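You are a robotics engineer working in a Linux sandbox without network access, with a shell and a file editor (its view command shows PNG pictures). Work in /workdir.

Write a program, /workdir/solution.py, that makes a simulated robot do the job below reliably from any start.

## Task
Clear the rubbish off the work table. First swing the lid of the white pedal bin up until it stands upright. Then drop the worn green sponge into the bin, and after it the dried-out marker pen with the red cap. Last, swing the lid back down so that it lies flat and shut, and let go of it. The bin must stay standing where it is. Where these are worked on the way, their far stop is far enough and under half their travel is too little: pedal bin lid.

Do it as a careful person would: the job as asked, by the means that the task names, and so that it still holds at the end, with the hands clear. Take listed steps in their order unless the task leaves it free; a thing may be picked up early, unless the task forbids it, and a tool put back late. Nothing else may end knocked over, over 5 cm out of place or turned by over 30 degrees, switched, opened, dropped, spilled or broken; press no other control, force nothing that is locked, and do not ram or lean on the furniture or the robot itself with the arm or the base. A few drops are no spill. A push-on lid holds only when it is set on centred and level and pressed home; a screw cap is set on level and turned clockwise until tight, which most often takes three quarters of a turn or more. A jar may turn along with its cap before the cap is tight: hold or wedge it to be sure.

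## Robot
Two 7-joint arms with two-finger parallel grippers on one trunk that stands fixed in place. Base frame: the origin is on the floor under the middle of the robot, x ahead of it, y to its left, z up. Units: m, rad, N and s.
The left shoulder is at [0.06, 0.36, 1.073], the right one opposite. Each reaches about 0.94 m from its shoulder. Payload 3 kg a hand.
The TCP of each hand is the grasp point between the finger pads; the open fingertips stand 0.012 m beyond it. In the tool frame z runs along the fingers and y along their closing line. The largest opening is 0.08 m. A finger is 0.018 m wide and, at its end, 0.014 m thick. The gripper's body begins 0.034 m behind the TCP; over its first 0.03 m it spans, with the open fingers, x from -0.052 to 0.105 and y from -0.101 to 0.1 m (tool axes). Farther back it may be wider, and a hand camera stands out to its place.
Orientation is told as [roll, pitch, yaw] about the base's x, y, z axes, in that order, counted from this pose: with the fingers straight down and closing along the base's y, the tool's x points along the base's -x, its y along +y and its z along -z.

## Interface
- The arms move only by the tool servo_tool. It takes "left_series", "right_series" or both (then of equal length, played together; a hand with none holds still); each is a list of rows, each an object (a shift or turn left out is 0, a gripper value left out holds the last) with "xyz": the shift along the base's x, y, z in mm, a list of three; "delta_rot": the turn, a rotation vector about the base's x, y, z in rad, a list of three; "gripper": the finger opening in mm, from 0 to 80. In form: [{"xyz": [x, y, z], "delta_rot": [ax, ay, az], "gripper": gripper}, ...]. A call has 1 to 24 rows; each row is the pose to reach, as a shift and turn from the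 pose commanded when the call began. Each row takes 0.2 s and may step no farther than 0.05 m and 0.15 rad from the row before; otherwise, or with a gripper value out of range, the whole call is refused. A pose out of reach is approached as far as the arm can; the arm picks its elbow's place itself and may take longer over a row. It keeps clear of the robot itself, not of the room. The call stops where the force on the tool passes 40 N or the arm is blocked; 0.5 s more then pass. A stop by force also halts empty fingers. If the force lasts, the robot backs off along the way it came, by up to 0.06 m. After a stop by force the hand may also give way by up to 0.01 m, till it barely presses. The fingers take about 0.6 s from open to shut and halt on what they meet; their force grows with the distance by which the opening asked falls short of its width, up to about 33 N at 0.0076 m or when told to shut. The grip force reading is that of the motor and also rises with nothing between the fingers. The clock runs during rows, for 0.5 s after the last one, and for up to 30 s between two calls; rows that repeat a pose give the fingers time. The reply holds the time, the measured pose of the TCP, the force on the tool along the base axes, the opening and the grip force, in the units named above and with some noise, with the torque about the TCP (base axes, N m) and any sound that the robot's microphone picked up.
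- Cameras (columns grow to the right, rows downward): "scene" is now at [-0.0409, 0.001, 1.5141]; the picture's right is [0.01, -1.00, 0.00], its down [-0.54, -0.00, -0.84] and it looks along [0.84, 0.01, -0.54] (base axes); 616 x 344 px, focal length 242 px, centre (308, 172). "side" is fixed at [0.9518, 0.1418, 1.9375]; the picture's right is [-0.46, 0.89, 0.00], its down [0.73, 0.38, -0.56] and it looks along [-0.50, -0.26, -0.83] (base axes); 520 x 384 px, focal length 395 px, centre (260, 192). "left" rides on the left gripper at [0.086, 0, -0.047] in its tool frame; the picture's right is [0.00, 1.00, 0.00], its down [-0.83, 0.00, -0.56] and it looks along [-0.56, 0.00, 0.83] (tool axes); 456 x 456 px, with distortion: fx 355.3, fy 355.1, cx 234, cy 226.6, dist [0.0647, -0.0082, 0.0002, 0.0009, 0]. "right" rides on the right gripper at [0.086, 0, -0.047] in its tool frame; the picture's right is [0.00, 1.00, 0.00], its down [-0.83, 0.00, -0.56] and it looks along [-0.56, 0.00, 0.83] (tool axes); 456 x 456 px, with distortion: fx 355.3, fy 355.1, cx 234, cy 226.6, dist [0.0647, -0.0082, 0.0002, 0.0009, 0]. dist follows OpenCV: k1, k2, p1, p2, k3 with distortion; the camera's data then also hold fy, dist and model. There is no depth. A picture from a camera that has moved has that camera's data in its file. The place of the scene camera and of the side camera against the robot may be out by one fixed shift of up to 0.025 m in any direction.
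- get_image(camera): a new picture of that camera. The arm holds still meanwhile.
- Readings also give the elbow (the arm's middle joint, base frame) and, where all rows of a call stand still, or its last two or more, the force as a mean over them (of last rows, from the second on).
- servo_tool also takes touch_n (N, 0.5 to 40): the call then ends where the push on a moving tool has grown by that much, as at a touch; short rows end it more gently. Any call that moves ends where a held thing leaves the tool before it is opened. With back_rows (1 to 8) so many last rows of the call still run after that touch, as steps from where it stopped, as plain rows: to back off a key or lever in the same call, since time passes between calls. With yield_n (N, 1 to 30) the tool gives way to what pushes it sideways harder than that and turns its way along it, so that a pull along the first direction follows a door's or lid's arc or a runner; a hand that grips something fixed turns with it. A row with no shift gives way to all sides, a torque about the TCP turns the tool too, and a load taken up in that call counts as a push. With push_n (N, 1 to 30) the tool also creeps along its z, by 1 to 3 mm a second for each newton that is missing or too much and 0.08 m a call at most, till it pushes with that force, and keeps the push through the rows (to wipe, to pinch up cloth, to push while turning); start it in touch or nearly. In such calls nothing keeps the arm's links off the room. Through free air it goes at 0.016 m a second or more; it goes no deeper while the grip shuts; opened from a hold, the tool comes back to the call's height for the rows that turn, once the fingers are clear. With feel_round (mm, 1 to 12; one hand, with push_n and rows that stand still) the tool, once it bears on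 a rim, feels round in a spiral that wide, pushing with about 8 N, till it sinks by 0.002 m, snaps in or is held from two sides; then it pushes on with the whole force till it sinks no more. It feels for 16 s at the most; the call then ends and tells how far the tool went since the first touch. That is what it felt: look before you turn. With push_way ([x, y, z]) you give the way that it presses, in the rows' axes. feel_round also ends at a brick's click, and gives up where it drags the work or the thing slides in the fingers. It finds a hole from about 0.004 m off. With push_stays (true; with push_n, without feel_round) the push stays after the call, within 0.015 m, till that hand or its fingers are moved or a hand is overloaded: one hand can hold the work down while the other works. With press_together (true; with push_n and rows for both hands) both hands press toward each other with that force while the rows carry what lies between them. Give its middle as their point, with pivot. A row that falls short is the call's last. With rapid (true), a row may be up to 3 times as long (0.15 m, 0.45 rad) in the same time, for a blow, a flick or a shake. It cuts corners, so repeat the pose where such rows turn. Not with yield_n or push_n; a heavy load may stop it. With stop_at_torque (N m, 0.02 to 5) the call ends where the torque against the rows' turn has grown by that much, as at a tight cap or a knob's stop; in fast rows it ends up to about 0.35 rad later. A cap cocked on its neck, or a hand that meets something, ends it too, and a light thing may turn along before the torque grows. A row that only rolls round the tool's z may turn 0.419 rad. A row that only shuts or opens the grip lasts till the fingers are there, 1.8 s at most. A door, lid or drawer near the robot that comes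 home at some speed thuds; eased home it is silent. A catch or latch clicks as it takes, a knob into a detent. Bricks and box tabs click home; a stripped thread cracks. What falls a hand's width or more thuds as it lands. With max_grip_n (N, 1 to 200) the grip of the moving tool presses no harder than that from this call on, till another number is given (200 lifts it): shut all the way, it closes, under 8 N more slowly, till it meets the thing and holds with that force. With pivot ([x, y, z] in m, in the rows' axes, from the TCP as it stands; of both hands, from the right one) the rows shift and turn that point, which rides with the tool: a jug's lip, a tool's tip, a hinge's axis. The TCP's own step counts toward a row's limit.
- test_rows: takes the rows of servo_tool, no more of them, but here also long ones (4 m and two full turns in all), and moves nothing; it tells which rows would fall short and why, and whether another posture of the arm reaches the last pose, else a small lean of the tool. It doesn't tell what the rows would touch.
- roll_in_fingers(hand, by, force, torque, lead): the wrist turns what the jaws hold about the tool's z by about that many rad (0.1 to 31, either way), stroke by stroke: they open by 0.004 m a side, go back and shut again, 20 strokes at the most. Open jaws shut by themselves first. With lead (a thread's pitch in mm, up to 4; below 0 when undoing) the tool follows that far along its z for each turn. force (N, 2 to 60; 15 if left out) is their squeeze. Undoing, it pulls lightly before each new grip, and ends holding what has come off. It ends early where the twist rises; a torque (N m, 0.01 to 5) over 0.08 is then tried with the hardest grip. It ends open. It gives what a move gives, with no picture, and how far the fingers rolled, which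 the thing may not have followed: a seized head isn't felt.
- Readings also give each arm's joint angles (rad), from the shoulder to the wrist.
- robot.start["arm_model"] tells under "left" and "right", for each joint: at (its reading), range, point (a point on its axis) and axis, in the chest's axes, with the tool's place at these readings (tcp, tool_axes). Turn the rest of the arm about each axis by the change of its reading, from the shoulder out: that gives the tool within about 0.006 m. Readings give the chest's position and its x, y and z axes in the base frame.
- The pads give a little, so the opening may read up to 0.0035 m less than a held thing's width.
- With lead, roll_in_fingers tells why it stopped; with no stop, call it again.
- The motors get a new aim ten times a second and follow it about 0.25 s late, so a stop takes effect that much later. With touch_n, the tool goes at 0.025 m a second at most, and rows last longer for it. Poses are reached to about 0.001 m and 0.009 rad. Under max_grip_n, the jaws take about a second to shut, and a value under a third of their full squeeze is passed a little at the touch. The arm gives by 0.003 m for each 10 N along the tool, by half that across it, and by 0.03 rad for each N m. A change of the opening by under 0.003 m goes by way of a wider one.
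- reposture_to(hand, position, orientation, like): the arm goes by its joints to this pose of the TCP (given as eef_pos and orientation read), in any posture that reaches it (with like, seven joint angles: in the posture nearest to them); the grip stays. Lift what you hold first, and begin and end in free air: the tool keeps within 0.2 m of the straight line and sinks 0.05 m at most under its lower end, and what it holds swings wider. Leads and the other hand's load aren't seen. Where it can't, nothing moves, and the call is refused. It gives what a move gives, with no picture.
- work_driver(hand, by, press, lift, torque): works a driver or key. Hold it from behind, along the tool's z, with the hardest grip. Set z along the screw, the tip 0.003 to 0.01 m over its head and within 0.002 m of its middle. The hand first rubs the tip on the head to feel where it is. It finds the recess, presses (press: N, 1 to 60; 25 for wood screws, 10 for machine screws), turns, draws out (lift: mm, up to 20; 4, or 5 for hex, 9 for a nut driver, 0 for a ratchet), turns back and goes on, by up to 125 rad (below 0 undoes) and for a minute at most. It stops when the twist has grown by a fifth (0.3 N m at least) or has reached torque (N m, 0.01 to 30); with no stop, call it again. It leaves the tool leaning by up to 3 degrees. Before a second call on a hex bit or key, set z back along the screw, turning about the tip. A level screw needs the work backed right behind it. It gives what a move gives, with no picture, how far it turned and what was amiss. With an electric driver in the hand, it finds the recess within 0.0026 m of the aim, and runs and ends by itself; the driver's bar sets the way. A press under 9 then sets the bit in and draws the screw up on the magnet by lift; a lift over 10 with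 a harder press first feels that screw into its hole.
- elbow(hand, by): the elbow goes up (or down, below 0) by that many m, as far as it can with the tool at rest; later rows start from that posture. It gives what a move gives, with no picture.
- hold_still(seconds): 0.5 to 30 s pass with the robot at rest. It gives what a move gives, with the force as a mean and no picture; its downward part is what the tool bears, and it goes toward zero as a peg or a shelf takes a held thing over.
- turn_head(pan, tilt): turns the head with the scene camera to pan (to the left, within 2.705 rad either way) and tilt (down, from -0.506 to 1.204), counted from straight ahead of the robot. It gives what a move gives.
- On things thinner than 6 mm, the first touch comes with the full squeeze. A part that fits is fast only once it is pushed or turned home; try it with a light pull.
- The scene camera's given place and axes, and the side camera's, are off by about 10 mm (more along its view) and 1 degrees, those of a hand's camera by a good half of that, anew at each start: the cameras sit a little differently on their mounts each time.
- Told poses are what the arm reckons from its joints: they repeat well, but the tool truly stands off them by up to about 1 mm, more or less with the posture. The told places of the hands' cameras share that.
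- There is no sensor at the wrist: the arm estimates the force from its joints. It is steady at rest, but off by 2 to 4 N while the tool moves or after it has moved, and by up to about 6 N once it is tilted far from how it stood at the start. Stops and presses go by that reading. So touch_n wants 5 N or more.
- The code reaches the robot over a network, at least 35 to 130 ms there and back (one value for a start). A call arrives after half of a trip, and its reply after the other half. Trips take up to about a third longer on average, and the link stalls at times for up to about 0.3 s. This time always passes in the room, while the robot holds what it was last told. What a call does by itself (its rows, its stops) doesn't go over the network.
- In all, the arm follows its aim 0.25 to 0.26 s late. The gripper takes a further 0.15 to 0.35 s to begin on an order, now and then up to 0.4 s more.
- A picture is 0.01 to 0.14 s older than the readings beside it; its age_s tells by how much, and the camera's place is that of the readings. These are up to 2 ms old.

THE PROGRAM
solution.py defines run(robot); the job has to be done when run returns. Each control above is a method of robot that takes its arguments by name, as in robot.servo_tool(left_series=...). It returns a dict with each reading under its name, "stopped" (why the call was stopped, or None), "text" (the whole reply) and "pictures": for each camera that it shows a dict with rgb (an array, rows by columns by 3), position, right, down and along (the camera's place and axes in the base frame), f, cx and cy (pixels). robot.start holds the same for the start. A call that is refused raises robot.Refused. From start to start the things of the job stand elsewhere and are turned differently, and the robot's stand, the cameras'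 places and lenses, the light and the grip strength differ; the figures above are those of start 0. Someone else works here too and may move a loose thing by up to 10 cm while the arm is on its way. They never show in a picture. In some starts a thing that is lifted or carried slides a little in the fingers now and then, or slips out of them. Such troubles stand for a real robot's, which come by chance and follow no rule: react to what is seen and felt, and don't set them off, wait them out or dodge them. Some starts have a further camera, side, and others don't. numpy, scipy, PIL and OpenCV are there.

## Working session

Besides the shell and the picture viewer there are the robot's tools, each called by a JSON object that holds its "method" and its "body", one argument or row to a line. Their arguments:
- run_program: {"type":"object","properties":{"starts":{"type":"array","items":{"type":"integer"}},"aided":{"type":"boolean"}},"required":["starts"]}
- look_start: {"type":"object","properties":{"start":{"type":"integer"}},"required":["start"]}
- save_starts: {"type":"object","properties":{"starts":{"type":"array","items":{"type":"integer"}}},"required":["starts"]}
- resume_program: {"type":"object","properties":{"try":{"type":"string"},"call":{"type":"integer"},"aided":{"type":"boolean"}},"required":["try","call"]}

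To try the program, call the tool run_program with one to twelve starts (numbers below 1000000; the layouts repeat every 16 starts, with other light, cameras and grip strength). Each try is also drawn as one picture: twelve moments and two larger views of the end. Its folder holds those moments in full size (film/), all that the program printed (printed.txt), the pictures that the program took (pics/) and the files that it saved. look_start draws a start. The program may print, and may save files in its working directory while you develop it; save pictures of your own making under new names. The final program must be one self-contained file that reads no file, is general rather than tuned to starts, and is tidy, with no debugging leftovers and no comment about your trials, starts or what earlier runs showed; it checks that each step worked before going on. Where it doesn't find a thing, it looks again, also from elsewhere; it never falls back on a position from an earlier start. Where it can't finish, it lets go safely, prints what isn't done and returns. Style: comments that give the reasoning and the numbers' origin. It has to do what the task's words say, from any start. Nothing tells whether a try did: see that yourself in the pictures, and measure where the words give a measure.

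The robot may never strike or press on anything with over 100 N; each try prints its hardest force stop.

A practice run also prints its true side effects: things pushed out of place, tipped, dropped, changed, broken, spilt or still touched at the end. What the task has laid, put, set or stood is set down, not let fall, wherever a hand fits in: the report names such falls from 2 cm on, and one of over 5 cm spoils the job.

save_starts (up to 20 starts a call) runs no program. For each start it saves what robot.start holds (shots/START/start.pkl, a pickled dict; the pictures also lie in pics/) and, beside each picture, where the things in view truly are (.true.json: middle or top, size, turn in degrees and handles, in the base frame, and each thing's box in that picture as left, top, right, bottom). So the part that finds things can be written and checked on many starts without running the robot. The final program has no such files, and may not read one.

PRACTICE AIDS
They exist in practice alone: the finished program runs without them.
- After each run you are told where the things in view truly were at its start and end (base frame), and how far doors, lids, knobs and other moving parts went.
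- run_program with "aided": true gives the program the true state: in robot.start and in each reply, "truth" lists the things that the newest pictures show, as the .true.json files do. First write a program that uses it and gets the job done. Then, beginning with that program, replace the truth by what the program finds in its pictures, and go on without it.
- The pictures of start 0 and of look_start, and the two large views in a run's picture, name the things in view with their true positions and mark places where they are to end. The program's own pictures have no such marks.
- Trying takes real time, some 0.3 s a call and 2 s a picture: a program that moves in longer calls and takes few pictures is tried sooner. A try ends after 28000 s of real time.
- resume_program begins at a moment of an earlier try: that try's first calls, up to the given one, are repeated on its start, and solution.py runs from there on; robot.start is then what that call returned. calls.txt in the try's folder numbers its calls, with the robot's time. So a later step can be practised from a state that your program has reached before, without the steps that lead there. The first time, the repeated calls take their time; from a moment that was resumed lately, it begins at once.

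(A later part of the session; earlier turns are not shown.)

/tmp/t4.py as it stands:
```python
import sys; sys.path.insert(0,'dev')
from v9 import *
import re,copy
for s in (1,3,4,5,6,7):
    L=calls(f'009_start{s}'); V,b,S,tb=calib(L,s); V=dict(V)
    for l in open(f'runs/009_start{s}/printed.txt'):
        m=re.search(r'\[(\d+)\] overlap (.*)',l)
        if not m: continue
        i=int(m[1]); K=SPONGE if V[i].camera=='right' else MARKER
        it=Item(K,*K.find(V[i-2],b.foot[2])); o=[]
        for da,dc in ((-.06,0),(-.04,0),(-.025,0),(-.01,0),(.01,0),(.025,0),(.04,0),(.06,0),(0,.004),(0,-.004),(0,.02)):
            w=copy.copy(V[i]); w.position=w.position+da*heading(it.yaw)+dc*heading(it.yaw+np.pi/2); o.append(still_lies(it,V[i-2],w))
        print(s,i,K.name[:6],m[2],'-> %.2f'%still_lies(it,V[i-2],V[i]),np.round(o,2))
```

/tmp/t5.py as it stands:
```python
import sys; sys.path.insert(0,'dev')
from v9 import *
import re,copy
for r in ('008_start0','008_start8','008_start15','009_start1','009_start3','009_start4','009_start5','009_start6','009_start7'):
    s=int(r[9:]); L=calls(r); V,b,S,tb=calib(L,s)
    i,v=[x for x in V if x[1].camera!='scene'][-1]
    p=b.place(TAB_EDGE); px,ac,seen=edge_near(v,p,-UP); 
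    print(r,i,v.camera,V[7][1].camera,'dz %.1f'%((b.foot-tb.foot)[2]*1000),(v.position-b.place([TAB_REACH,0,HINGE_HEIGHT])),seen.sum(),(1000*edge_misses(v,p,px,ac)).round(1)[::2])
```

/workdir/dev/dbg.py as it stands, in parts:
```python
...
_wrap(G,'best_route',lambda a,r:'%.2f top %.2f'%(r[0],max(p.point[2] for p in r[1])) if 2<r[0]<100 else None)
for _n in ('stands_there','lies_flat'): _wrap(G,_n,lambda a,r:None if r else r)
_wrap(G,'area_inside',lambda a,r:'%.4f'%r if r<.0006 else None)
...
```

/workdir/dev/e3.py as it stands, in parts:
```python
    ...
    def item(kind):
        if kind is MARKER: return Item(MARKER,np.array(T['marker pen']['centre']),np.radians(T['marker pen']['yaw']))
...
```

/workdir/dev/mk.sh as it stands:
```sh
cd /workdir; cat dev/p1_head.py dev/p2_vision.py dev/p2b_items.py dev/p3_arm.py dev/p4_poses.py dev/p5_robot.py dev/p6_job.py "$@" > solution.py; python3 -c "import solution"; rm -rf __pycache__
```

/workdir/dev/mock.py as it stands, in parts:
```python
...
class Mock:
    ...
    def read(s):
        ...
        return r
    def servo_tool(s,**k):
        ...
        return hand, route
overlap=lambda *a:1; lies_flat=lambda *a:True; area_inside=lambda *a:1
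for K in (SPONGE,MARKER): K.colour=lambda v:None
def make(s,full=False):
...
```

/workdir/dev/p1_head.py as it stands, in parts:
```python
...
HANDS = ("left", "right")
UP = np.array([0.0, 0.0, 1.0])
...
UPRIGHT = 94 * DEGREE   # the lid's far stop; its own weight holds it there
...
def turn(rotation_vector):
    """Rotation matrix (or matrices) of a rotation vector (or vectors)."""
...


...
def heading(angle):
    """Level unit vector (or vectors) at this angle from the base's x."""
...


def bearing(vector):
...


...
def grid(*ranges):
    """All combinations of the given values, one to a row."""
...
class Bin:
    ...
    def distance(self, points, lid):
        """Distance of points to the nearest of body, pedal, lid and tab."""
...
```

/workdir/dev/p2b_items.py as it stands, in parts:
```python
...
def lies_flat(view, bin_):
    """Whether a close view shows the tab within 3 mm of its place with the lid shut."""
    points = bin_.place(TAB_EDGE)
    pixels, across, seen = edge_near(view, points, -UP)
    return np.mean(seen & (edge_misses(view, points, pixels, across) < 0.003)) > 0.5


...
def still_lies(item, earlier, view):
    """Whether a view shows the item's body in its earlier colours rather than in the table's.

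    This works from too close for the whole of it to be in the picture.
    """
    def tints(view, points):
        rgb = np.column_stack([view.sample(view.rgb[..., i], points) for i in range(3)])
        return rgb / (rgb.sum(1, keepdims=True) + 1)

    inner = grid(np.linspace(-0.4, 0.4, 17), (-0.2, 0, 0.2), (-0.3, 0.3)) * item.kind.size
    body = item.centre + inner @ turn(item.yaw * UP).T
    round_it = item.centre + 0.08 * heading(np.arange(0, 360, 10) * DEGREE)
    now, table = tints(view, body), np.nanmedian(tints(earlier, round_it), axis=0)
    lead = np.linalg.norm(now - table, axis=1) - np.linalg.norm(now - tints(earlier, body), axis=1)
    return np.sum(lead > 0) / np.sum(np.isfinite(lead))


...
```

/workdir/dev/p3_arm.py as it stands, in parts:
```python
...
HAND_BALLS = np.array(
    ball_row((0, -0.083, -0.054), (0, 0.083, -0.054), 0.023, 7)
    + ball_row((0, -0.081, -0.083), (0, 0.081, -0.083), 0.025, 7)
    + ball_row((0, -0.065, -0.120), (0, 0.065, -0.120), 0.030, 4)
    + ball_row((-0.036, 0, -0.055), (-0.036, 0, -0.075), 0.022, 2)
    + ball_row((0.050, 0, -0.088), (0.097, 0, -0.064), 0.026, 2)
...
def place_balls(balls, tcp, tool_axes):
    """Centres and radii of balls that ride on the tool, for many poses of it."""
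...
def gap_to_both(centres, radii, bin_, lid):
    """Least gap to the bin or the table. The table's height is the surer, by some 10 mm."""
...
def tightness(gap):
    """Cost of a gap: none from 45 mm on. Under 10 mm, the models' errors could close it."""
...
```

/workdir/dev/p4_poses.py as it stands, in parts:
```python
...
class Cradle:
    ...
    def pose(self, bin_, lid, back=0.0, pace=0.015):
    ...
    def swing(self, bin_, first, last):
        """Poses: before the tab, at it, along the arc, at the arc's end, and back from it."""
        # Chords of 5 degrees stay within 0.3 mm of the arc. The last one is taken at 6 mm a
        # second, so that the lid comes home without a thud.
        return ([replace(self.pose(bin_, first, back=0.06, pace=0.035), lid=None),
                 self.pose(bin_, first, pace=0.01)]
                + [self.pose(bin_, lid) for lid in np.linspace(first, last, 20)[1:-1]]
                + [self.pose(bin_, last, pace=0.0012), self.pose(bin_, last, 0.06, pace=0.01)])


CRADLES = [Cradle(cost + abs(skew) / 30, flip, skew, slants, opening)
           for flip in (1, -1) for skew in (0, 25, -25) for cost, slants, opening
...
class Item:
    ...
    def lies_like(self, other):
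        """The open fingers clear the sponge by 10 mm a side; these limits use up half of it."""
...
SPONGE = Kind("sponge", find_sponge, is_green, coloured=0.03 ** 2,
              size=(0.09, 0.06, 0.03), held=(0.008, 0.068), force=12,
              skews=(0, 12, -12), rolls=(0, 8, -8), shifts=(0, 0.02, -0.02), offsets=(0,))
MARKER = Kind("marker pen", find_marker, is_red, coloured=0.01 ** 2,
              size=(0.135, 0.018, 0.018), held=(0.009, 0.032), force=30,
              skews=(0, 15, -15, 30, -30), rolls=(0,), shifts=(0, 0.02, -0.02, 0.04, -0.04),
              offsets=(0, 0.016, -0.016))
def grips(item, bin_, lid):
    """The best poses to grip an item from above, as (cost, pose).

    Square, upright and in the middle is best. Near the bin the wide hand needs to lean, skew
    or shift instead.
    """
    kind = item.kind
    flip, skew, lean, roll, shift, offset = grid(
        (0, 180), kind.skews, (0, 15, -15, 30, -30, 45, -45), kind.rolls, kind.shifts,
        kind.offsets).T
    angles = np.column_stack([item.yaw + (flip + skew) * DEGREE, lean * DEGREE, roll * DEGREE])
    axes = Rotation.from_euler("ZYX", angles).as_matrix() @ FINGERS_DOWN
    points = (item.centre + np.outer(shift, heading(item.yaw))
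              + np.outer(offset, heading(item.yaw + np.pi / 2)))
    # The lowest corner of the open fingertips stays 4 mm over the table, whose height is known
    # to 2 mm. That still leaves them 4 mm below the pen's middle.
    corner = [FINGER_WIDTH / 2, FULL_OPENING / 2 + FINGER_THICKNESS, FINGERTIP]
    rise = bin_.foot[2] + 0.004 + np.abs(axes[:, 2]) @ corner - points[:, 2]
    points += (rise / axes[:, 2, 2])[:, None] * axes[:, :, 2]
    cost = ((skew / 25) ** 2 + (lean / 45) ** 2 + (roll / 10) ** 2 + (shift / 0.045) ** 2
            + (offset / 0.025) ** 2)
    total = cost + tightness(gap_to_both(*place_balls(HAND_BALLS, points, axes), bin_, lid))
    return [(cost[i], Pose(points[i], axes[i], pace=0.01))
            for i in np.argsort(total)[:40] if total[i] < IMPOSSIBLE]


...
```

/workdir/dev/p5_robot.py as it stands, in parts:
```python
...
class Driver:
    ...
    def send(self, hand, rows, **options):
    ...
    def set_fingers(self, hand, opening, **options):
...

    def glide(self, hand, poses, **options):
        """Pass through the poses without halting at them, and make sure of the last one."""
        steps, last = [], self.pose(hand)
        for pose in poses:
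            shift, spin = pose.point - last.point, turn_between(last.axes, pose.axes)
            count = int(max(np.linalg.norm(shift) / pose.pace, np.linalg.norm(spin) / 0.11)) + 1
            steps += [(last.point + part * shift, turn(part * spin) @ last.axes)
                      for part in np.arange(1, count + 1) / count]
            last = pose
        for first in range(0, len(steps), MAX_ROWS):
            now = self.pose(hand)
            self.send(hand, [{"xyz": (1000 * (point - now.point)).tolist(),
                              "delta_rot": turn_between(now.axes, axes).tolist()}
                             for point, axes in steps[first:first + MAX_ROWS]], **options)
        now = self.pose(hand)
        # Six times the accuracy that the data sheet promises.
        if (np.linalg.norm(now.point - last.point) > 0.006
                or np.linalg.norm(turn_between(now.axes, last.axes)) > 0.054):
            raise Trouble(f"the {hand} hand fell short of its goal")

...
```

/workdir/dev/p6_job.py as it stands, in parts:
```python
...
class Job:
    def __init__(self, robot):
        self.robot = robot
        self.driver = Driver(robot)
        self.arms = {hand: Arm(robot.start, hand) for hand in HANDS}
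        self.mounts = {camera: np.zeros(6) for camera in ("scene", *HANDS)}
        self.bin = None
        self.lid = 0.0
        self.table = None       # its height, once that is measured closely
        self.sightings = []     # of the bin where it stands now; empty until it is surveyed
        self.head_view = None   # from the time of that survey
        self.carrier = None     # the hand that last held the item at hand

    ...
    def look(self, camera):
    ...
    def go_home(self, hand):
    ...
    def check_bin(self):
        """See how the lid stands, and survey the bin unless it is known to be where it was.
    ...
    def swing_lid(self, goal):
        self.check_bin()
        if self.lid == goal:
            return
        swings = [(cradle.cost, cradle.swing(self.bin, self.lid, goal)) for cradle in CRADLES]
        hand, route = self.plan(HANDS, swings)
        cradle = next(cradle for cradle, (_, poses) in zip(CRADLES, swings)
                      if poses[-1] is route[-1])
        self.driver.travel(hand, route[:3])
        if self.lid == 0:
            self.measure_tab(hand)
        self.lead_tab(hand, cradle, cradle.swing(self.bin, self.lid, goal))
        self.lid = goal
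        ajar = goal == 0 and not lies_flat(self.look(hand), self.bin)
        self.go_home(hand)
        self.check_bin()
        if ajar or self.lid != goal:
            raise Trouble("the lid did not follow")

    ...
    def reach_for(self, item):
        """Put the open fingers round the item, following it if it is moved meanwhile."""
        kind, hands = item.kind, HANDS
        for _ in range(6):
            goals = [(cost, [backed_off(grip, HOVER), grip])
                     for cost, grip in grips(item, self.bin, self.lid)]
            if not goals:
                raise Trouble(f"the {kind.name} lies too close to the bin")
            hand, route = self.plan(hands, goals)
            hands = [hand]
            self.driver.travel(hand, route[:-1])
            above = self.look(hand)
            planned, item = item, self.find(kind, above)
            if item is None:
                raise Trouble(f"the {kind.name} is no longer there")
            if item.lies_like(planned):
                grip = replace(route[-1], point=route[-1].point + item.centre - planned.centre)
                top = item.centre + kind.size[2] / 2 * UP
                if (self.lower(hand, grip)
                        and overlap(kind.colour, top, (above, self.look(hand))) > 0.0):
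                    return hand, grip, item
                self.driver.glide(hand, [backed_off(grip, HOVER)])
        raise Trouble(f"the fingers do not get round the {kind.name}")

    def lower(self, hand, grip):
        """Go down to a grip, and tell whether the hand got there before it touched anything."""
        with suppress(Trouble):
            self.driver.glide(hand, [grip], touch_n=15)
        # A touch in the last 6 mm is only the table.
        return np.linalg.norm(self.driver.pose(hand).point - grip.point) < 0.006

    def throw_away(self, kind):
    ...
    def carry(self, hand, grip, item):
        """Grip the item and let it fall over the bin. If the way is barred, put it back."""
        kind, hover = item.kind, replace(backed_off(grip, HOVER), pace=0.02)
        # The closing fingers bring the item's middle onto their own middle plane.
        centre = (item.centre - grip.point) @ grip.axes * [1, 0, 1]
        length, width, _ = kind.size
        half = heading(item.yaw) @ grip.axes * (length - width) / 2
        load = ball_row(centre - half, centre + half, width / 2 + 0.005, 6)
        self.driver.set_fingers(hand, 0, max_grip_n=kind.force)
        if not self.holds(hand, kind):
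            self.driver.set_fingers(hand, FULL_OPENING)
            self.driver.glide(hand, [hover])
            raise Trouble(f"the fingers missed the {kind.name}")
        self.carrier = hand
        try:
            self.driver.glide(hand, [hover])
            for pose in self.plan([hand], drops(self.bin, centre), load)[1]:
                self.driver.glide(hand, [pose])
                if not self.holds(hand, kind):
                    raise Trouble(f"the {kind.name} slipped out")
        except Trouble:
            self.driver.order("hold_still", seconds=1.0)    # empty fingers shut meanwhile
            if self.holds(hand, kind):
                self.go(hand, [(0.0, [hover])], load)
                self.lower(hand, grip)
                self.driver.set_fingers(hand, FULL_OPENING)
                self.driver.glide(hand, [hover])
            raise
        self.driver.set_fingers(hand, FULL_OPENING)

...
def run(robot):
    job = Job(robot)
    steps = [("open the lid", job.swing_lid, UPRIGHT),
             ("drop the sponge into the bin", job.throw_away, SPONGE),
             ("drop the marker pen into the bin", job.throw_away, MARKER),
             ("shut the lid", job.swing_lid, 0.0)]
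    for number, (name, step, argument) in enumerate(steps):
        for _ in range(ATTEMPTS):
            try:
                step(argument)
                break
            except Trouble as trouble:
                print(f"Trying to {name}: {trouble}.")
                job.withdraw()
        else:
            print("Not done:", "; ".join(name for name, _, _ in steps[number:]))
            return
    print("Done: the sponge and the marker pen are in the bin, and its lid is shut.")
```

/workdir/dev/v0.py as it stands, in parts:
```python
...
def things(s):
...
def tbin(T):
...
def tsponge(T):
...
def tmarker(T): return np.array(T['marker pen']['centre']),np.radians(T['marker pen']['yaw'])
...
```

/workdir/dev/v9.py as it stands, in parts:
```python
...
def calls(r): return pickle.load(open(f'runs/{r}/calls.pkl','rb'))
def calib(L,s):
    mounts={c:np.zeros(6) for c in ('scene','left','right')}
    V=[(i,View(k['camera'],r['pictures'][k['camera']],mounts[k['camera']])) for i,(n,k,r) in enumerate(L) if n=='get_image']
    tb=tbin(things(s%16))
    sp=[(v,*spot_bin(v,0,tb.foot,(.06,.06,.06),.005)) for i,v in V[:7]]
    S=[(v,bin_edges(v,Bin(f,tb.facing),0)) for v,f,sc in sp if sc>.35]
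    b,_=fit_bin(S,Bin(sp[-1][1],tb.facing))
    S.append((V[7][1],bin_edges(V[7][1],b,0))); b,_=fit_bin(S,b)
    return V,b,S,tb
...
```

View /tmp/a.png

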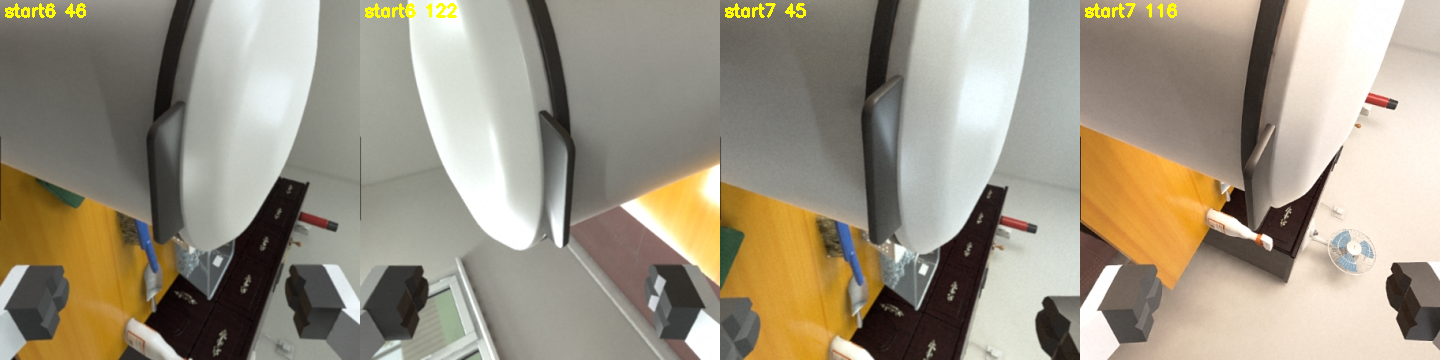

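```bash
cd /workdir && sed -i 's/Bin(sp\[-1\]\[1\],tb.facing))/Bin(sp[-1][1],tb.facing),1.)/; s/b,_=fit_bin(S,b)/b,_=fit_bin(S,b,1.)/' dev/v9.py && (python3 /tmp/t4.py & python3 /tmp/t5.py > /tmp/o5; wait; cat /tmp/o5)
```

```text
1 68 sponge 0.79 -> 1.00 [0.62 0.71 0.88 1.   1.   1.   1.   1.   1.   1.   1.  ]
1 90 marker 0.00 -> 0.00 [0.   0.   0.   0.   0.   0.   0.   0.   0.   0.01 0.  ]
1 101 marker 0.50 -> 0.91 [0.67 0.79 0.94 0.97 0.84 0.6  0.4  0.16 0.77 0.79 0.54]
3 67 sponge 0.85 -> 1.00 [1.   1.   1.   1.   1.   0.88 0.71 0.54 1.   1.   1.  ]
3 89 marker 0.70 -> 0.85 [0.3  0.59 0.83 0.86 0.7  0.48 0.35 0.17 0.79 0.74 0.  ]
4 71 sponge 0.06 -> 1.00 [1.   1.   1.   1.   1.   0.96 0.82 0.66 1.   1.   1.  ]
4 107 marker 0.38 -> 0.96 [0.55 0.61 0.73 0.89 1.   1.   1.   1.   0.96 0.94 0.13]
5 67 sponge 0.43 -> 1.00 [0.59 0.7  0.9  1.   1.   1.   1.   1.   1.   0.99 1.  ]
5 90 marker 0.34 -> 0.99 [0.85 0.93 0.98 1.   0.95 0.81 0.56 0.27 1.   0.92 0.36]
5 113 marker 0.80 -> 0.90 [0.72 0.81 0.89 0.96 0.78 0.57 0.37 0.11 0.87 0.91 0.  ]
6 68 sponge 0.98 -> 1.00 [0.59 0.66 0.85 1.   1.   1.   1.   1.   1.   1.   1.  ]
6 94 marker 0.65 -> 0.95 [0.67 0.89 0.98 0.97 0.87 0.58 0.41 0.23 0.85 0.75 0.  ]
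7 67 sponge 0.75 -> 1.00 [1.   1.   1.   1.   1.   0.89 0.68 0.62 1.   1.   1.  ]
7 89 marker 0.81 -> 0.91 [0.64 0.84 0.92 0.99 0.85 0.61 0.39 0.14 0.94 0.83 0.  ]
008_start0 139 left left dz 1.0 [-0.082  0.084  0.069] 15 [0.5 0.5 0.5 0.6 0.6 0.5 0.4 0.6]
008_start8 116 left left dz 0.1 [-0.098  0.068  0.069] 15 [3.9 1.8 1.  0.8 0.9 0.7 0.7 0.6]
008_start15 115 right right dz -0.2 [-0.09  -0.084  0.057] 15 [0.4 0.1 0.3 0.4 0.4 0.3 0.2 0.2]
009_start1 129 left left dz 1.1 [-0.081  0.084  0.07 ] 15 [0.5 0.6 0.5 0.6 0.7 0.6 0.6 0.5]
009_start3 117 left left dz -0.5 [-0.081  0.085  0.069] 15 [0.9 0.9 0.9 1.  1.1 1.  1.1 1.2]
009_start4 134 left left dz 2.5 [-0.085  0.08   0.069] 15 [0.3 0.3 0.3 0.3 0.2 0.2 0.1 0.2]
009_start5 140 right left dz 0.9 [-0.089 -0.086  0.057] 15 [1.6 1.7 1.6 1.7 1.6 1.7 1.7 1.8]
009_start6 122 right right dz 0.1 [-0.079 -0.088  0.068] 15 [2.7 2.7 2.6 2.5 2.5 2.6 2.6 2.5]
009_start7 116 left right dz -0.5 [-0.054  0.136  0.039] 13 [ 0.   5.5  7.7 10.8 11.3  9.   5.5  2.6]
```

```bash
cd /workdir && cat > dev/rd.py <<'E'
import pickle,sys,numpy as np
np.set_printoptions(precision=3,suppress=True,linewidth=200)
L=pickle.load(open(f'runs/{sys.argv[1]}/calls.pkl','rb')); h=sys.argv[2]
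for i in range(int(sys.argv[3]),int(sys.argv[4])+1):
    n,k,r=L[i]
    if h+'_eef_pos' in r: print(i,n[:5],'t%.1f'%r['t'],np.array(r[h+'_eef_pos']),np.degrees(r[h+'_orientation']).round(),'F',r[h+'_contact_force'],'T',r[h+'_wrist_torque'],'o',r[h+'_opening'],r[h+'_grasp_force'],[l for l in r['text'].split('\n') if 'heard' in l],(r['stopped'] or '')[:60])
    else: print(i,n,k)
E
python3 dev/rd.py 009_start5 left 87 96; python3 dev/rd.py 009_start7 left 108 116; ls runs/009_start5/film
```

```text
87 servo t144.6 [0.591 0.185 0.815] [  0. -15. -43.] F [0.5, 0.4, 0.4] T [0.05, -0.05, -0.08] o 0.08 0.0 [] 
88 get_image {'camera': 'left'}
89 servo t149.4 [0.613 0.171 0.719] [  0. -15. -43.] F [0.8, 0.4, 1.5] T [0.05, 0.09, -0.04] o 0.08 0.0 [] 
90 get_image {'camera': 'left'}
91 servo t151.9 [0.613 0.172 0.719] [  0. -15. -43.] F [1.0, 0.2, 1.2] T [0.05, 0.1, -0.02] o 0.0191 27.3 [] 
92 servo t153.5 [0.593 0.189 0.815] [  0. -15. -43.] F [1.6, -0.4, 0.3] T [0.16, 0.05, -0.02] o 0.0 21.0 [] 
93 servo t154.5 [0.594 0.189 0.816] [  0. -15. -43.] F [0.6, 0.2, 0.6] T [0.15, 0.06, -0.17] o 0.0 21.5 [] stopped in row 1 (left hand): the held thing left the tool; 
94 hold_ t156.1 [0.593 0.189 0.815] [  0. -15. -43.] F [1.2, -0.9, 1.5] T [0.14, 0.1, -0.09] o 0.0 21.7 [] 
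95 servo t158.5 [0.593 0.189 0.815] [  0. -15. -43.] F [1.2, -0.3, 1.5] T [0.09, 0.1, -0.09] o 0.0796 0.1 [] 
96 servo t160.5 [0.508 0.268 0.967] [ -2. -10. -28.] F [1.6, 0.3, 0.6] T [0.07, 0.02, -0.07] o 0.0796 0.0 [] 
108 servo t178.9 [ 0.711 -0.053  1.345] [  33.  -21. -101.] F [-0.2, 1.2, 0.5] T [0.02, 0.08, -0.04] o 0.0799 0.0 [] 
109 servo t180.7 [ 0.741 -0.074  1.298] [  33.  -21. -101.] F [-1.0, 2.8, -1.6] T [-0.19, 0.04, 0.05] o 0.0799 0.0 [] 
110 servo t182.8 [ 0.741 -0.075  1.298] [  34.  -21. -102.] F [-2.1, 2.0, -0.4] T [0.01, -0.14, 0.08] o 0.038 0.1 [] 
111 servo t188.2 [ 0.521 -0.083  1.203] [  55.  -15. -108.] F [-1.9, 2.1, 0.2] T [0.11, 0.03, -0.1] o 0.0382 0.7 [] 
112 servo t191.2 [ 0.464 -0.086  1.084] [  66.  -11. -110.] F [-2.5, 1.1, -1.0] T [0.23, -0.25, 0.02] o 0.0382 0.7 [] 
113 servo t195.5 [ 0.462 -0.086  1.062] [  67.  -10. -111.] F [-1.7, 2.3, -1.5] T [0.24, -0.18, -0.15] o 0.038 0.0 ['heard: thud'] 
114 servo t197.7 [ 0.462 -0.086  1.062] [  67.  -10. -111.] F [-2.0, 1.9, -1.8] T [0.19, -0.34, -0.11] o 0.0799 0.0 [] 
115 servo t199.6 [ 0.411 -0.062  1.085] [  67.  -10. -111.] F [-1.3, 2.2, -1.3] T [0.1, -0.17, -0.06] o 0.0799 0.1 [] 
116 get_image {'camera': 'left'}
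00_0s.png
01_13s.png
02_36s.png
03_54s.png
04_81s.png
05_91s.png
06_110s.png
07_130s.png
08_162s.png
09_188s.png
10_229s.png
11_254s.png
```

View /workdir/runs/009_start5/film.png

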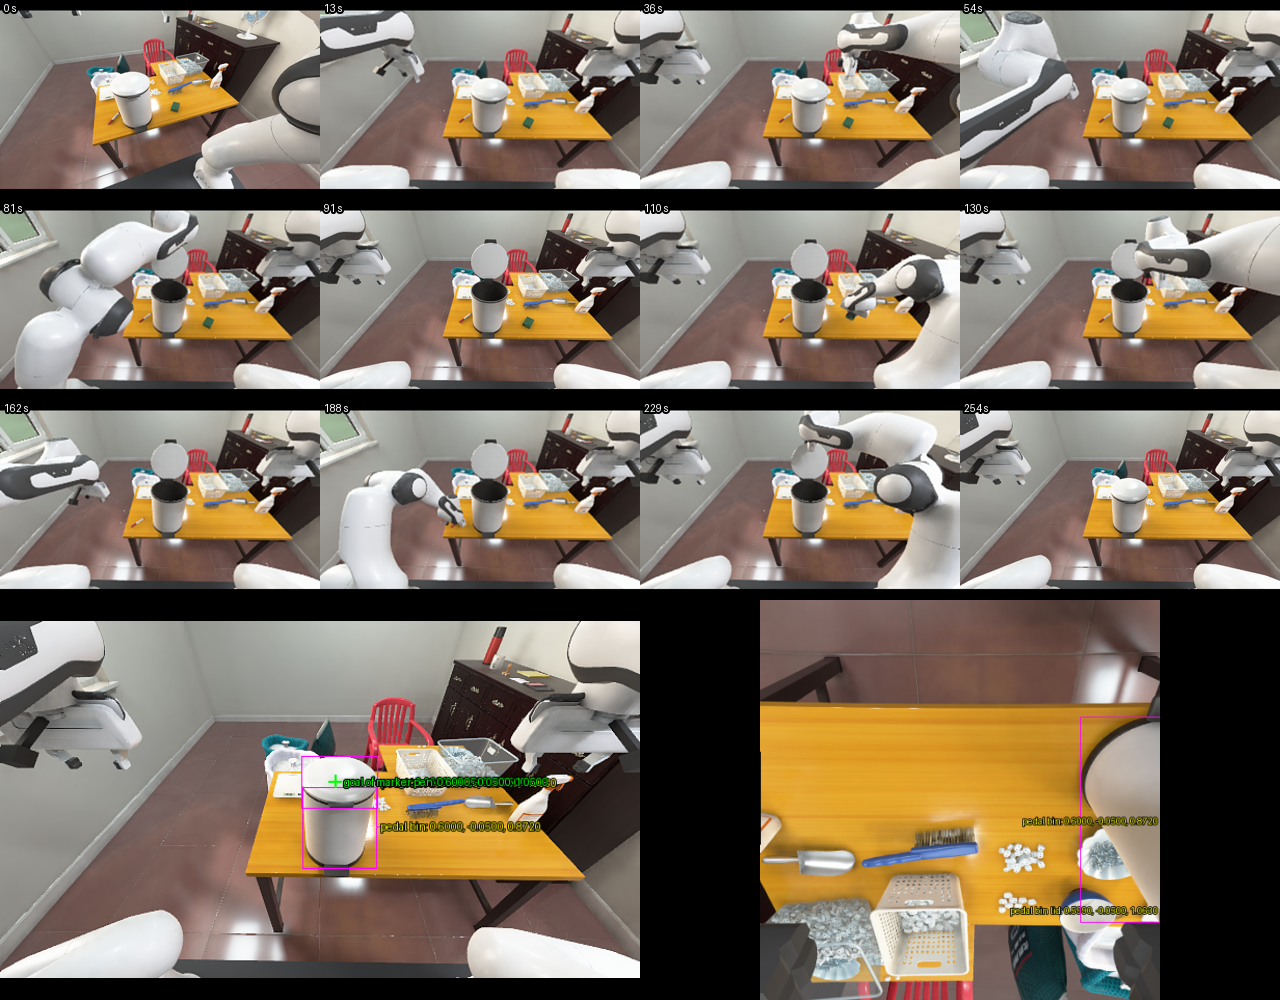

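```bash
cd /workdir && sed -n 88,93p runs/009_start5/calls.txt | cut -c1-150; cat > solution.py <<'E'
import numpy as np
def show(t,r): print(t,r['t'],r['left_eef_pos'],r['left_contact_force'],r['left_opening'],r['left_grasp_force'],(r['stopped'] or '')[:150],[l for l in r['text'].split('\n') if 'heard' in l or 'so far' in l])
def run(robot):
    show('start',robot.start)
    r=robot.servo_tool(left_series=[{'xyz':[0,0,-i]} for i in range(1,9)]+[{'xyz':[0,0,-7]}],touch_n=6,back_rows=1); show('touch',r)
    r=robot.servo_tool(left_series=[{'gripper':0}]*6,max_grip_n=30); show('shut',r)
    for k in range(5):
        r=robot.servo_tool(left_series=[{'xyz':[-4,3.6,19.3]}]); show('up',r)
    robot.get_image(camera='left')
    r=robot.servo_tool(left_series=[{'xyz':[0,10*i,25*i]} for i in range(1,10)]); show('up',r)
E
```

```text
88 144.7 s get_image
89 149.4 s servo_tool
90 149.5 s get_image
91 151.9 s servo_tool
92 153.5 s servo_tool
93 154.5 s servo_tool
```

{"method": "resume_program", "body": {
  "try": "009_start5",
  "call": 89
}}

```text
start 5: the program ran to its end; ended at 164 s after 9 calls; force stops 0; side effects: none; picture: runs/010_start5/film.png
truly, at the start (base frame, m): pedal bin lid middle [0.599, -0.05, 1.063], turned to -0.0 degrees (shut 0.0, open 94.0); sponge middle [0.59, -0.393, 0.716]; pedal bin middle [0.6, -0.05, 0.872], turned -90.0 degrees; marker pen middle [0.642, 0.143, 0.709], turned 138.0 degrees
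truly, at the end (base frame, m): pedal bin lid middle [0.748, -0.05, 1.174], turned to 94.0 degrees (shut 0.0, open 94.0); sponge middle [0.626, -0.045, 0.74]; pedal bin middle [0.6, -0.05, 0.872], turned -90.0 degrees; marker pen middle [0.591, 0.178, 0.71], turned 132.0 degrees
truly, parts that move: pedal bin lid turns from 0 (shut) to 94 (open) degrees: -0 at the start, -0 to 94 on the way, 94 at the end; pedal turns from 0 (shut) to 6 (open) degrees: -0 at the start, -0 to -0 on the way, -0 at the end; kitchen scale tare button slides from 0 (shut) to 2 (open) mm: -0 at the start, -0 to -0 on the way, -0 at the end
start 151.5 [0.6131, 0.1709, 0.7182] [0.8, 0.4, 2.4] 0.08 0.1  []
touch 154.4 [0.6129, 0.1711, 0.715] [1.0, -0.2, 0.6] 0.08 0.0  []
shut 157.0 [0.6129, 0.1711, 0.715] [1.7, -0.6, 1.2] 0.0191 27.1  []
up 157.8 [0.6088, 0.1753, 0.734] [0.9, -0.3, 0.5] 0.0191 27.0  []
up 158.6 [0.6047, 0.1791, 0.753] [1.4, -0.9, -0.7] 0.0191 27.0  []
up 159.4 [0.6007, 0.1825, 0.7725] [1.4, 0.1, 0.2] 0.0191 27.1  []
up 160.2 [0.5969, 0.1863, 0.7919] [2.1, -0.4, 0.3] 0.0203 0.0  []
up 161.4 [0.5928, 0.1895, 0.8115] [0.9, -0.5, -0.7] 0.0 21.8 stopped in row 1 (left hand): the held thing left the tool; the commanded pose is now the measured one []
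up 163.9 [0.5922, 0.2802, 1.0366] [1.3, -0.2, -0.9] 0.0 21.5  []
```

```bash
cd /workdir && cat > solution.py <<'E'
import numpy as np
def show(t,r): print(t,r['t'],r['left_eef_pos'],r['left_contact_force'],r['left_opening'],r['left_grasp_force'],(r['stopped'] or '')[:150],[l for l in r['text'].split('\n') if 'heard' in l or 'so far' in l])
def run(robot):
    show('start',robot.start); robot.get_image(camera='left')
    for k in range(7):
        r=robot.servo_tool(left_series=[{'xyz':[-.1*i,0,-1.05*i]} for i in (1,2,3)]); show('dn',r)
        robot.get_image(camera='left')
E
```

```text
(no output)
```

{"method": "resume_program", "body": {
  "try": "009_start7",
  "call": 112
}}

```text
start 7: the program ran to its end; ended at 200 s after 15 calls; force stops 0; side effects: none; picture: runs/011_start7/film.png
truly, at the start (base frame, m): pedal bin lid middle [0.599, -0.1, 1.063], turned to -0.0 degrees (shut 0.0, open 94.0); sponge middle [0.528, -0.365, 0.716]; pedal bin middle [0.6, -0.1, 0.872], turned -90.0 degrees; marker pen middle [0.558, 0.131, 0.709], turned 104.0 degrees
truly, at the end (base frame, m): pedal bin lid middle [0.599, -0.1, 1.063], turned to -0.0 degrees (shut 0.0, open 94.0); sponge middle [0.624, -0.097, 0.74]; pedal bin middle [0.6, -0.1, 0.872], turned -90.0 degrees; marker pen middle [0.57, -0.057, 0.751], turned 156.0 degrees; pedal middle [0.45, -0.1, 0.739], turned to -0.0 degrees (shut 0.0, open 6.0)
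truly, parts that move: pedal bin lid turns from 0 (shut) to 94 (open) degrees: -0 at the start, -0 to 94 on the way, -0 at the end; pedal turns from 0 (shut) to 6 (open) degrees: -0 at the start, -0 to -0 on the way, -0 at the end; kitchen scale tare button slides from 0 (shut) to 2 (open) mm: -0 at the start, -0 to -0 on the way, -0 at the end
start 191.2 [0.4644, -0.0858, 1.0842] [-2.5, 1.1, -1.0] 0.0382 0.7  []
dn 192.4 [0.4645, -0.086, 1.0807] [-2.3, 2.2, -1.8] 0.0382 0.5  []
dn 193.6 [0.4647, -0.0858, 1.0775] [-2.1, 2.8, -1.2] 0.0382 0.9  []
dn 194.8 [0.4642, -0.0859, 1.0742] [-1.3, 2.6, -2.3] 0.0382 0.8  []
dn 196.1 [0.464, -0.0858, 1.0715] [-3.3, 0.8, -2.1] 0.0382 0.3  []
dn 197.3 [0.4634, -0.0855, 1.068] [-1.2, 1.7, -0.6] 0.0382 0.1  []
dn 198.5 [0.4635, -0.0857, 1.0649] [-1.5, 2.5, -0.3] 0.038 0.0  []
dn 199.7 [0.4629, -0.0857, 1.0622] [-2.0, 3.0, -0.3] 0.038 0.1  []
```

```bash
cd /workdir && python3 - <<'E'
p='dev/p2b_items.py'; s=open(p).read()
s=s.replace("    return np.sum(lead > 0) / np.sum(np.isfinite(lead))","    # Parallax and glare change up to a quarter of the points on a pen that has not moved.\n    return np.sum(lead > 0) > 0.7 * np.sum(np.isfinite(lead))")
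s=s.replace("shows the tab within 3 mm of its place with the lid shut","shows the tab within 6 mm, or 1.3 degrees, of its shut place").replace("across) < 0.003)) > 0.5","across) < 0.006)) > 0.5")
open(p,'w').write(s)
p='dev/p4_poses.py'; s=open(p).read()
s=s.replace("abs(skew) / 30","abs(skew) / 12").replace("pace=0.0012","pace=0.001").replace("at 6 mm a\n","at 5 mm a\n")
s=s.replace("""stays 4 mm over the table, whose height is known
    # to 2 mm. That still leaves them 4 mm below the pen's middle.""","""stays 5 mm over the table, whose height is known
    # to 3 mm. The rest of the way is felt.""").replace("bin_.foot[2] + 0.004 +","bin_.foot[2] + 0.005 +")
open(p,'w').write(s)
p='dev/p5_robot.py'; s=open(p).read()
s=s.replace('''    def glide(self''','''    def feel_down(self, hand):
        """Sink by up to 10 mm at 5 mm a second, and end 1 mm above the first touch."""
        rows = [{"xyz": [0, 0, -depth]} for depth in (*range(1, 11), 9)]
        with suppress(Trouble):
            self.send(hand, rows, touch_n=6, back_rows=1)

    def glide(self''')
open(p,'w').write(s)
p='dev/p6_job.py'; s=open(p).read()
s=s.replace('''        ajar = goal == 0 and not lies_flat(self.look(hand), self.bin)
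        self.go_home(hand)
        self.check_bin()
        if ajar or self.lid != goal:''','''        self.ajar = goal == 0 and not lies_flat(self.look(hand), self.bin)
        self.go_home(hand)
        self.check_bin()
        if self.lid != goal:''')
s=s.replace('''        self.lid = 0.0
''','''        self.lid = 0.0
        self.ajar = False       # whether the lid was let down but stayed short of the rim
''',1)
s=s.replace('''    print("Done: the sponge and the marker pen are in the bin, and its lid is shut.")''','''    if job.ajar:
        print("Not done: the lid is down, but it does not lie flat.")
    else:
        print("Done: the sponge and the marker pen are in the bin, and its lid is shut.")''')
s=s.replace("kind, hands = item.kind, HANDS\n","kind, hands, doubted = item.kind, HANDS, None\n")
s=s.replace('''                top = item.centre + kind.size[2] / 2 * UP
                if (self.lower(hand, grip)
                        and overlap(kind.colour, top, (above, self.look(hand))) > 0.0):
                    return hand, grip, item
''','''                # A second look from above that finds it unmoved overrules the close one.
                if self.lower(hand, grip) and (still_lies(item, above, self.look(hand))
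                                               or (doubted and doubted.lies_like(item))):
                    return hand, grip, item
                doubted = item
''')
s=s.replace('''        # A touch in the last 6 mm is only the table.
        return np.linalg.norm(self.driver.pose(hand).point - grip.point) < 0.006
''','''        return np.linalg.norm(self.driver.pose(hand).point - grip.point) < 0.006
''')
s=s.replace('''        self.driver.set_fingers(hand, 0, max_grip_n=kind.force)
''','''        self.driver.feel_down(hand)     # the pads have to reach below the thin pen's middle
        self.driver.set_fingers(hand, 0, max_grip_n=kind.force)
''')
open(p,'w').write(s)
E
sed -i 's/^overlap=lambda \*a:1/still_lies=lambda *a:1/' dev/mock.py; sed -i "s/^_wrap(G,'overlap'.*//; s/('stands_there','lies_flat')/('stands_there','lies_flat','still_lies')/" dev/dbg.py
cat > /tmp/t6.py <<'E'
import sys; sys.path.insert(0,'dev')
from v0 import *
b=Bin(np.array([.6,-.05,.7]),np.pi)
for K,sg in ((SPONGE,-1),(MARKER,1)):
    print(K.name,'gap to wall (mm) ->')
    gaps=(5,15,25,35,45,55,65,75,85)
    print('     ',gaps)
    for rel in (0,20,40,55,70,80,90):
        o=[]
        for g in gaps:
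            u=heading(np.array(sg*np.pi/2)); yaw=sg*np.pi/2+np.radians(rel)
            pts=grid(np.linspace(-.5,.5,21),(-.5,0,.5),[0])*K.size@turn(yaw*UP).T
            d=.12
            while (np.hypot(*(pts+d*u)[:,:2].T).min()-.125)*1000<g: d+=.001
            G=grips(Item(K,b.foot+d*u+K.size[2]/2*UP,yaw),b,UPRIGHT)
            if G:
                c=G[0][0]+tightness(gap_to_both(*place_balls(HAND_BALLS,G[0][1].point[None],G[0][1].axes[None]),b,UPRIGHT))[0]
            o.append('%3.0f:%4s'%(d*1000,'%.1f'%c if G else '-'))
        print('  rel',rel,' '.join(o))
E
python3 /tmp/t6.py; python3 - <<'E'
import sys; sys.path.insert(0,'/workdir/dev')
import os; os.chdir('/workdir')
from v0 import *
for s in range(16):
    T=things(s); b=tbin(T); o=[]
    for K,(c,y) in ((SPONGE,tsponge(T)),(MARKER,tmarker(T))):
        pts=c+grid(np.linspace(-.5,.5,21),(-.5,0,.5),[0])*K.size@turn(y*UP).T
        o.append('d %.3f gap %.3f rel %2.0f'%(np.hypot(*(c-b.foot)[:2]),np.hypot(*(pts-b.foot)[:,:2].T).min()-.125,np.degrees(np.arccos(abs(np.cos(y-bearing(c-b.foot)))))))
    print(s,' | '.join(o))
E
```

```text
sponge gap to wall (mm) ->
      (5, 15, 25, 35, 45, 55, 65, 75, 85)
  rel 0 175: 0.7 185: 0.4 195: 0.4 205: 0.2 215: 0.2 225: 0.0 235: 0.0 245: 0.0 255: 0.0
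  rel 20 182: 0.4 192: 0.4 202: 0.2 213: 0.2 223: 0.0 233: 0.0 243: 0.0 253: 0.0 263: 0.0
  rel 40 184: 0.6 194: 0.4 204: 0.4 214: 0.2 224: 0.2 234: 0.0 244: 0.0 254: 0.0 264: 0.0
  rel 55 179: 1.4 189: 0.9 200: 0.6 210: 0.6 220: 0.3 230: 0.3 240: 0.1 250: 0.0 260: 0.0
  rel 70 170: 2.6 180: 2.3 191: 1.7 201: 1.3 211: 1.0 221: 0.7 231: 0.5 242: 0.4 252: 0.2
  rel 80 163:   - 173: 3.4 183: 2.8 193: 2.6 204: 2.0 214: 1.6 224: 1.1 234: 0.9 244: 0.6
  rel 90 160:   - 170:   - 180:   - 190: 3.8 200: 3.1 210: 2.6 220: 2.1 230: 1.7 240: 1.2
marker pen gap to wall (mm) ->
      (5, 15, 25, 35, 45, 55, 65, 75, 85)
  rel 0 198: 0.3 208: 0.2 218: 0.1 228: 0.0 238: 0.0 248: 0.0 258: 0.0 268: 0.0 278: 0.0
  rel 20 196: 0.3 206: 0.2 216: 0.1 226: 0.0 236: 0.0 246: 0.0 256: 0.0 266: 0.0 276: 0.0
  rel 40 183: 0.6 193: 0.4 203: 0.4 214: 0.2 224: 0.2 234: 0.0 244: 0.0 255: 0.0 265: 0.0
  rel 55 167: 1.6 177: 1.2 188: 0.8 199: 0.7 209: 0.6 219: 0.3 230: 0.3 240: 0.1 251: 0.0
  rel 70 148: 3.3 159: 2.8 170: 2.6 180: 1.9 191: 1.5 202: 1.2 212: 0.9 223: 0.7 233: 0.6
  rel 80 142: 4.3 152: 3.6 162: 3.4 172: 2.9 182: 2.4 192: 2.1 203: 1.6 213: 1.4 223: 1.1
  rel 90 139:   - 149: 5.4 159: 4.2 169: 3.9 179: 3.5 189: 3.0 199: 2.6 209: 2.2 219: 1.7
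0 d 0.434 gap 0.254 rel 32 | d 0.238 gap 0.077 rel 58
1 d 0.302 gap 0.123 rel 37 | d 0.280 gap 0.112 rel 53
2 d 0.226 gap 0.055 rel 62 | d 0.302 gap 0.162 rel 78
3 d 0.333 gap 0.160 rel 58 | d 0.305 gap 0.170 rel 85
4 d 0.301 gap 0.125 rel 53 | d 0.248 gap 0.055 rel  4
5 d 0.343 gap 0.168 rel 55 | d 0.198 gap 0.040 rel 60
6 d 0.217 gap 0.041 rel 16 | d 0.288 gap 0.119 rel 52
7 d 0.275 gap 0.096 rel 28 | d 0.235 gap 0.042 rel  4
8 d 0.457 gap 0.292 rel 74 | d 0.229 gap 0.051 rel 41
9 d 0.466 gap 0.297 rel 66 | d 0.308 gap 0.118 rel 22
10 d 0.199 gap 0.039 rel 78 | d 0.222 gap 0.048 rel 45
11 d 0.251 gap 0.073 rel 47 | d 0.227 gap 0.081 rel 71
12 d 0.270 gap 0.092 rel 45 | d 0.257 gap 0.083 rel 46
13 d 0.415 gap 0.237 rel 40 | d 0.251 gap 0.116 rel 85
14 d 0.382 gap 0.212 rel  3 | d 0.293 gap 0.123 rel 52
15 d 0.352 gap 0.183 rel 66 | d 0.333 gap 0.184 rel 71
```

```bash
cd /workdir && sh dev/mk.sh dev/dbg.py && cat > dev/moved.py <<'E'
import sys; sys.path.insert(0,'dev')
from mock import *
def cases():
    rng=np.random.default_rng(0); C=[]; n=0
    for s in range(16):
        T=things(s); b=tbin(T)
        for name,K,(c,y) in (('sponge',SPONGE,tsponge(T)),('marker pen',MARKER,tmarker(T))):
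            k=0
            while k<24:
                c2=c+rng.uniform(.04,.1)*heading(np.array(rng.uniform(0,6.283))); y2=y+rng.uniform(-.2,.2)
                pts=c2+grid(np.linspace(-.5,.5,21),(-.5,0,.5),[0])*K.size@turn(y2*UP).T
                g=b.distance(pts,0).min()
                if g<.005 or c2[0]<.45: continue
                k+=1; n+=1
                if g<.06 or k==1: C.append((s,name,c2,y2,g))
    return C,n
def one(a):
    s,name,c,y,g=a; m,j=make(s); j.check_bin(); j.lid=UPRIGHT; K=j.items[name].kind; j.items[name]=Item(K,c,y); e=''
    try: j.throw_away(K)
    except Trouble as t: e='FAIL '+str(t)
    b=j.bin
    return '%2d %s %s gap %.3f rel %2.0f at %4.0f %s %s'%(s,name[:6],c[:2],g,np.degrees(np.arccos(abs(np.cos(y-bearing(c-b.foot))))),np.degrees(bearing(c-b.foot)),' '.join(j.plans),e)
if __name__=='__main__':
    C,n=cases(); print(len(C),'of',n,flush=True)
    from multiprocessing import Pool
    with Pool() as P:
        for o in P.imap(one,C): print(o,flush=True)
E
OMP_NUM_THREADS=1 OPENBLAS_NUM_THREADS=1 nohup python3 dev/moved.py > /tmp/moved.txt 2>&1 &
```

```text
(no output)
```

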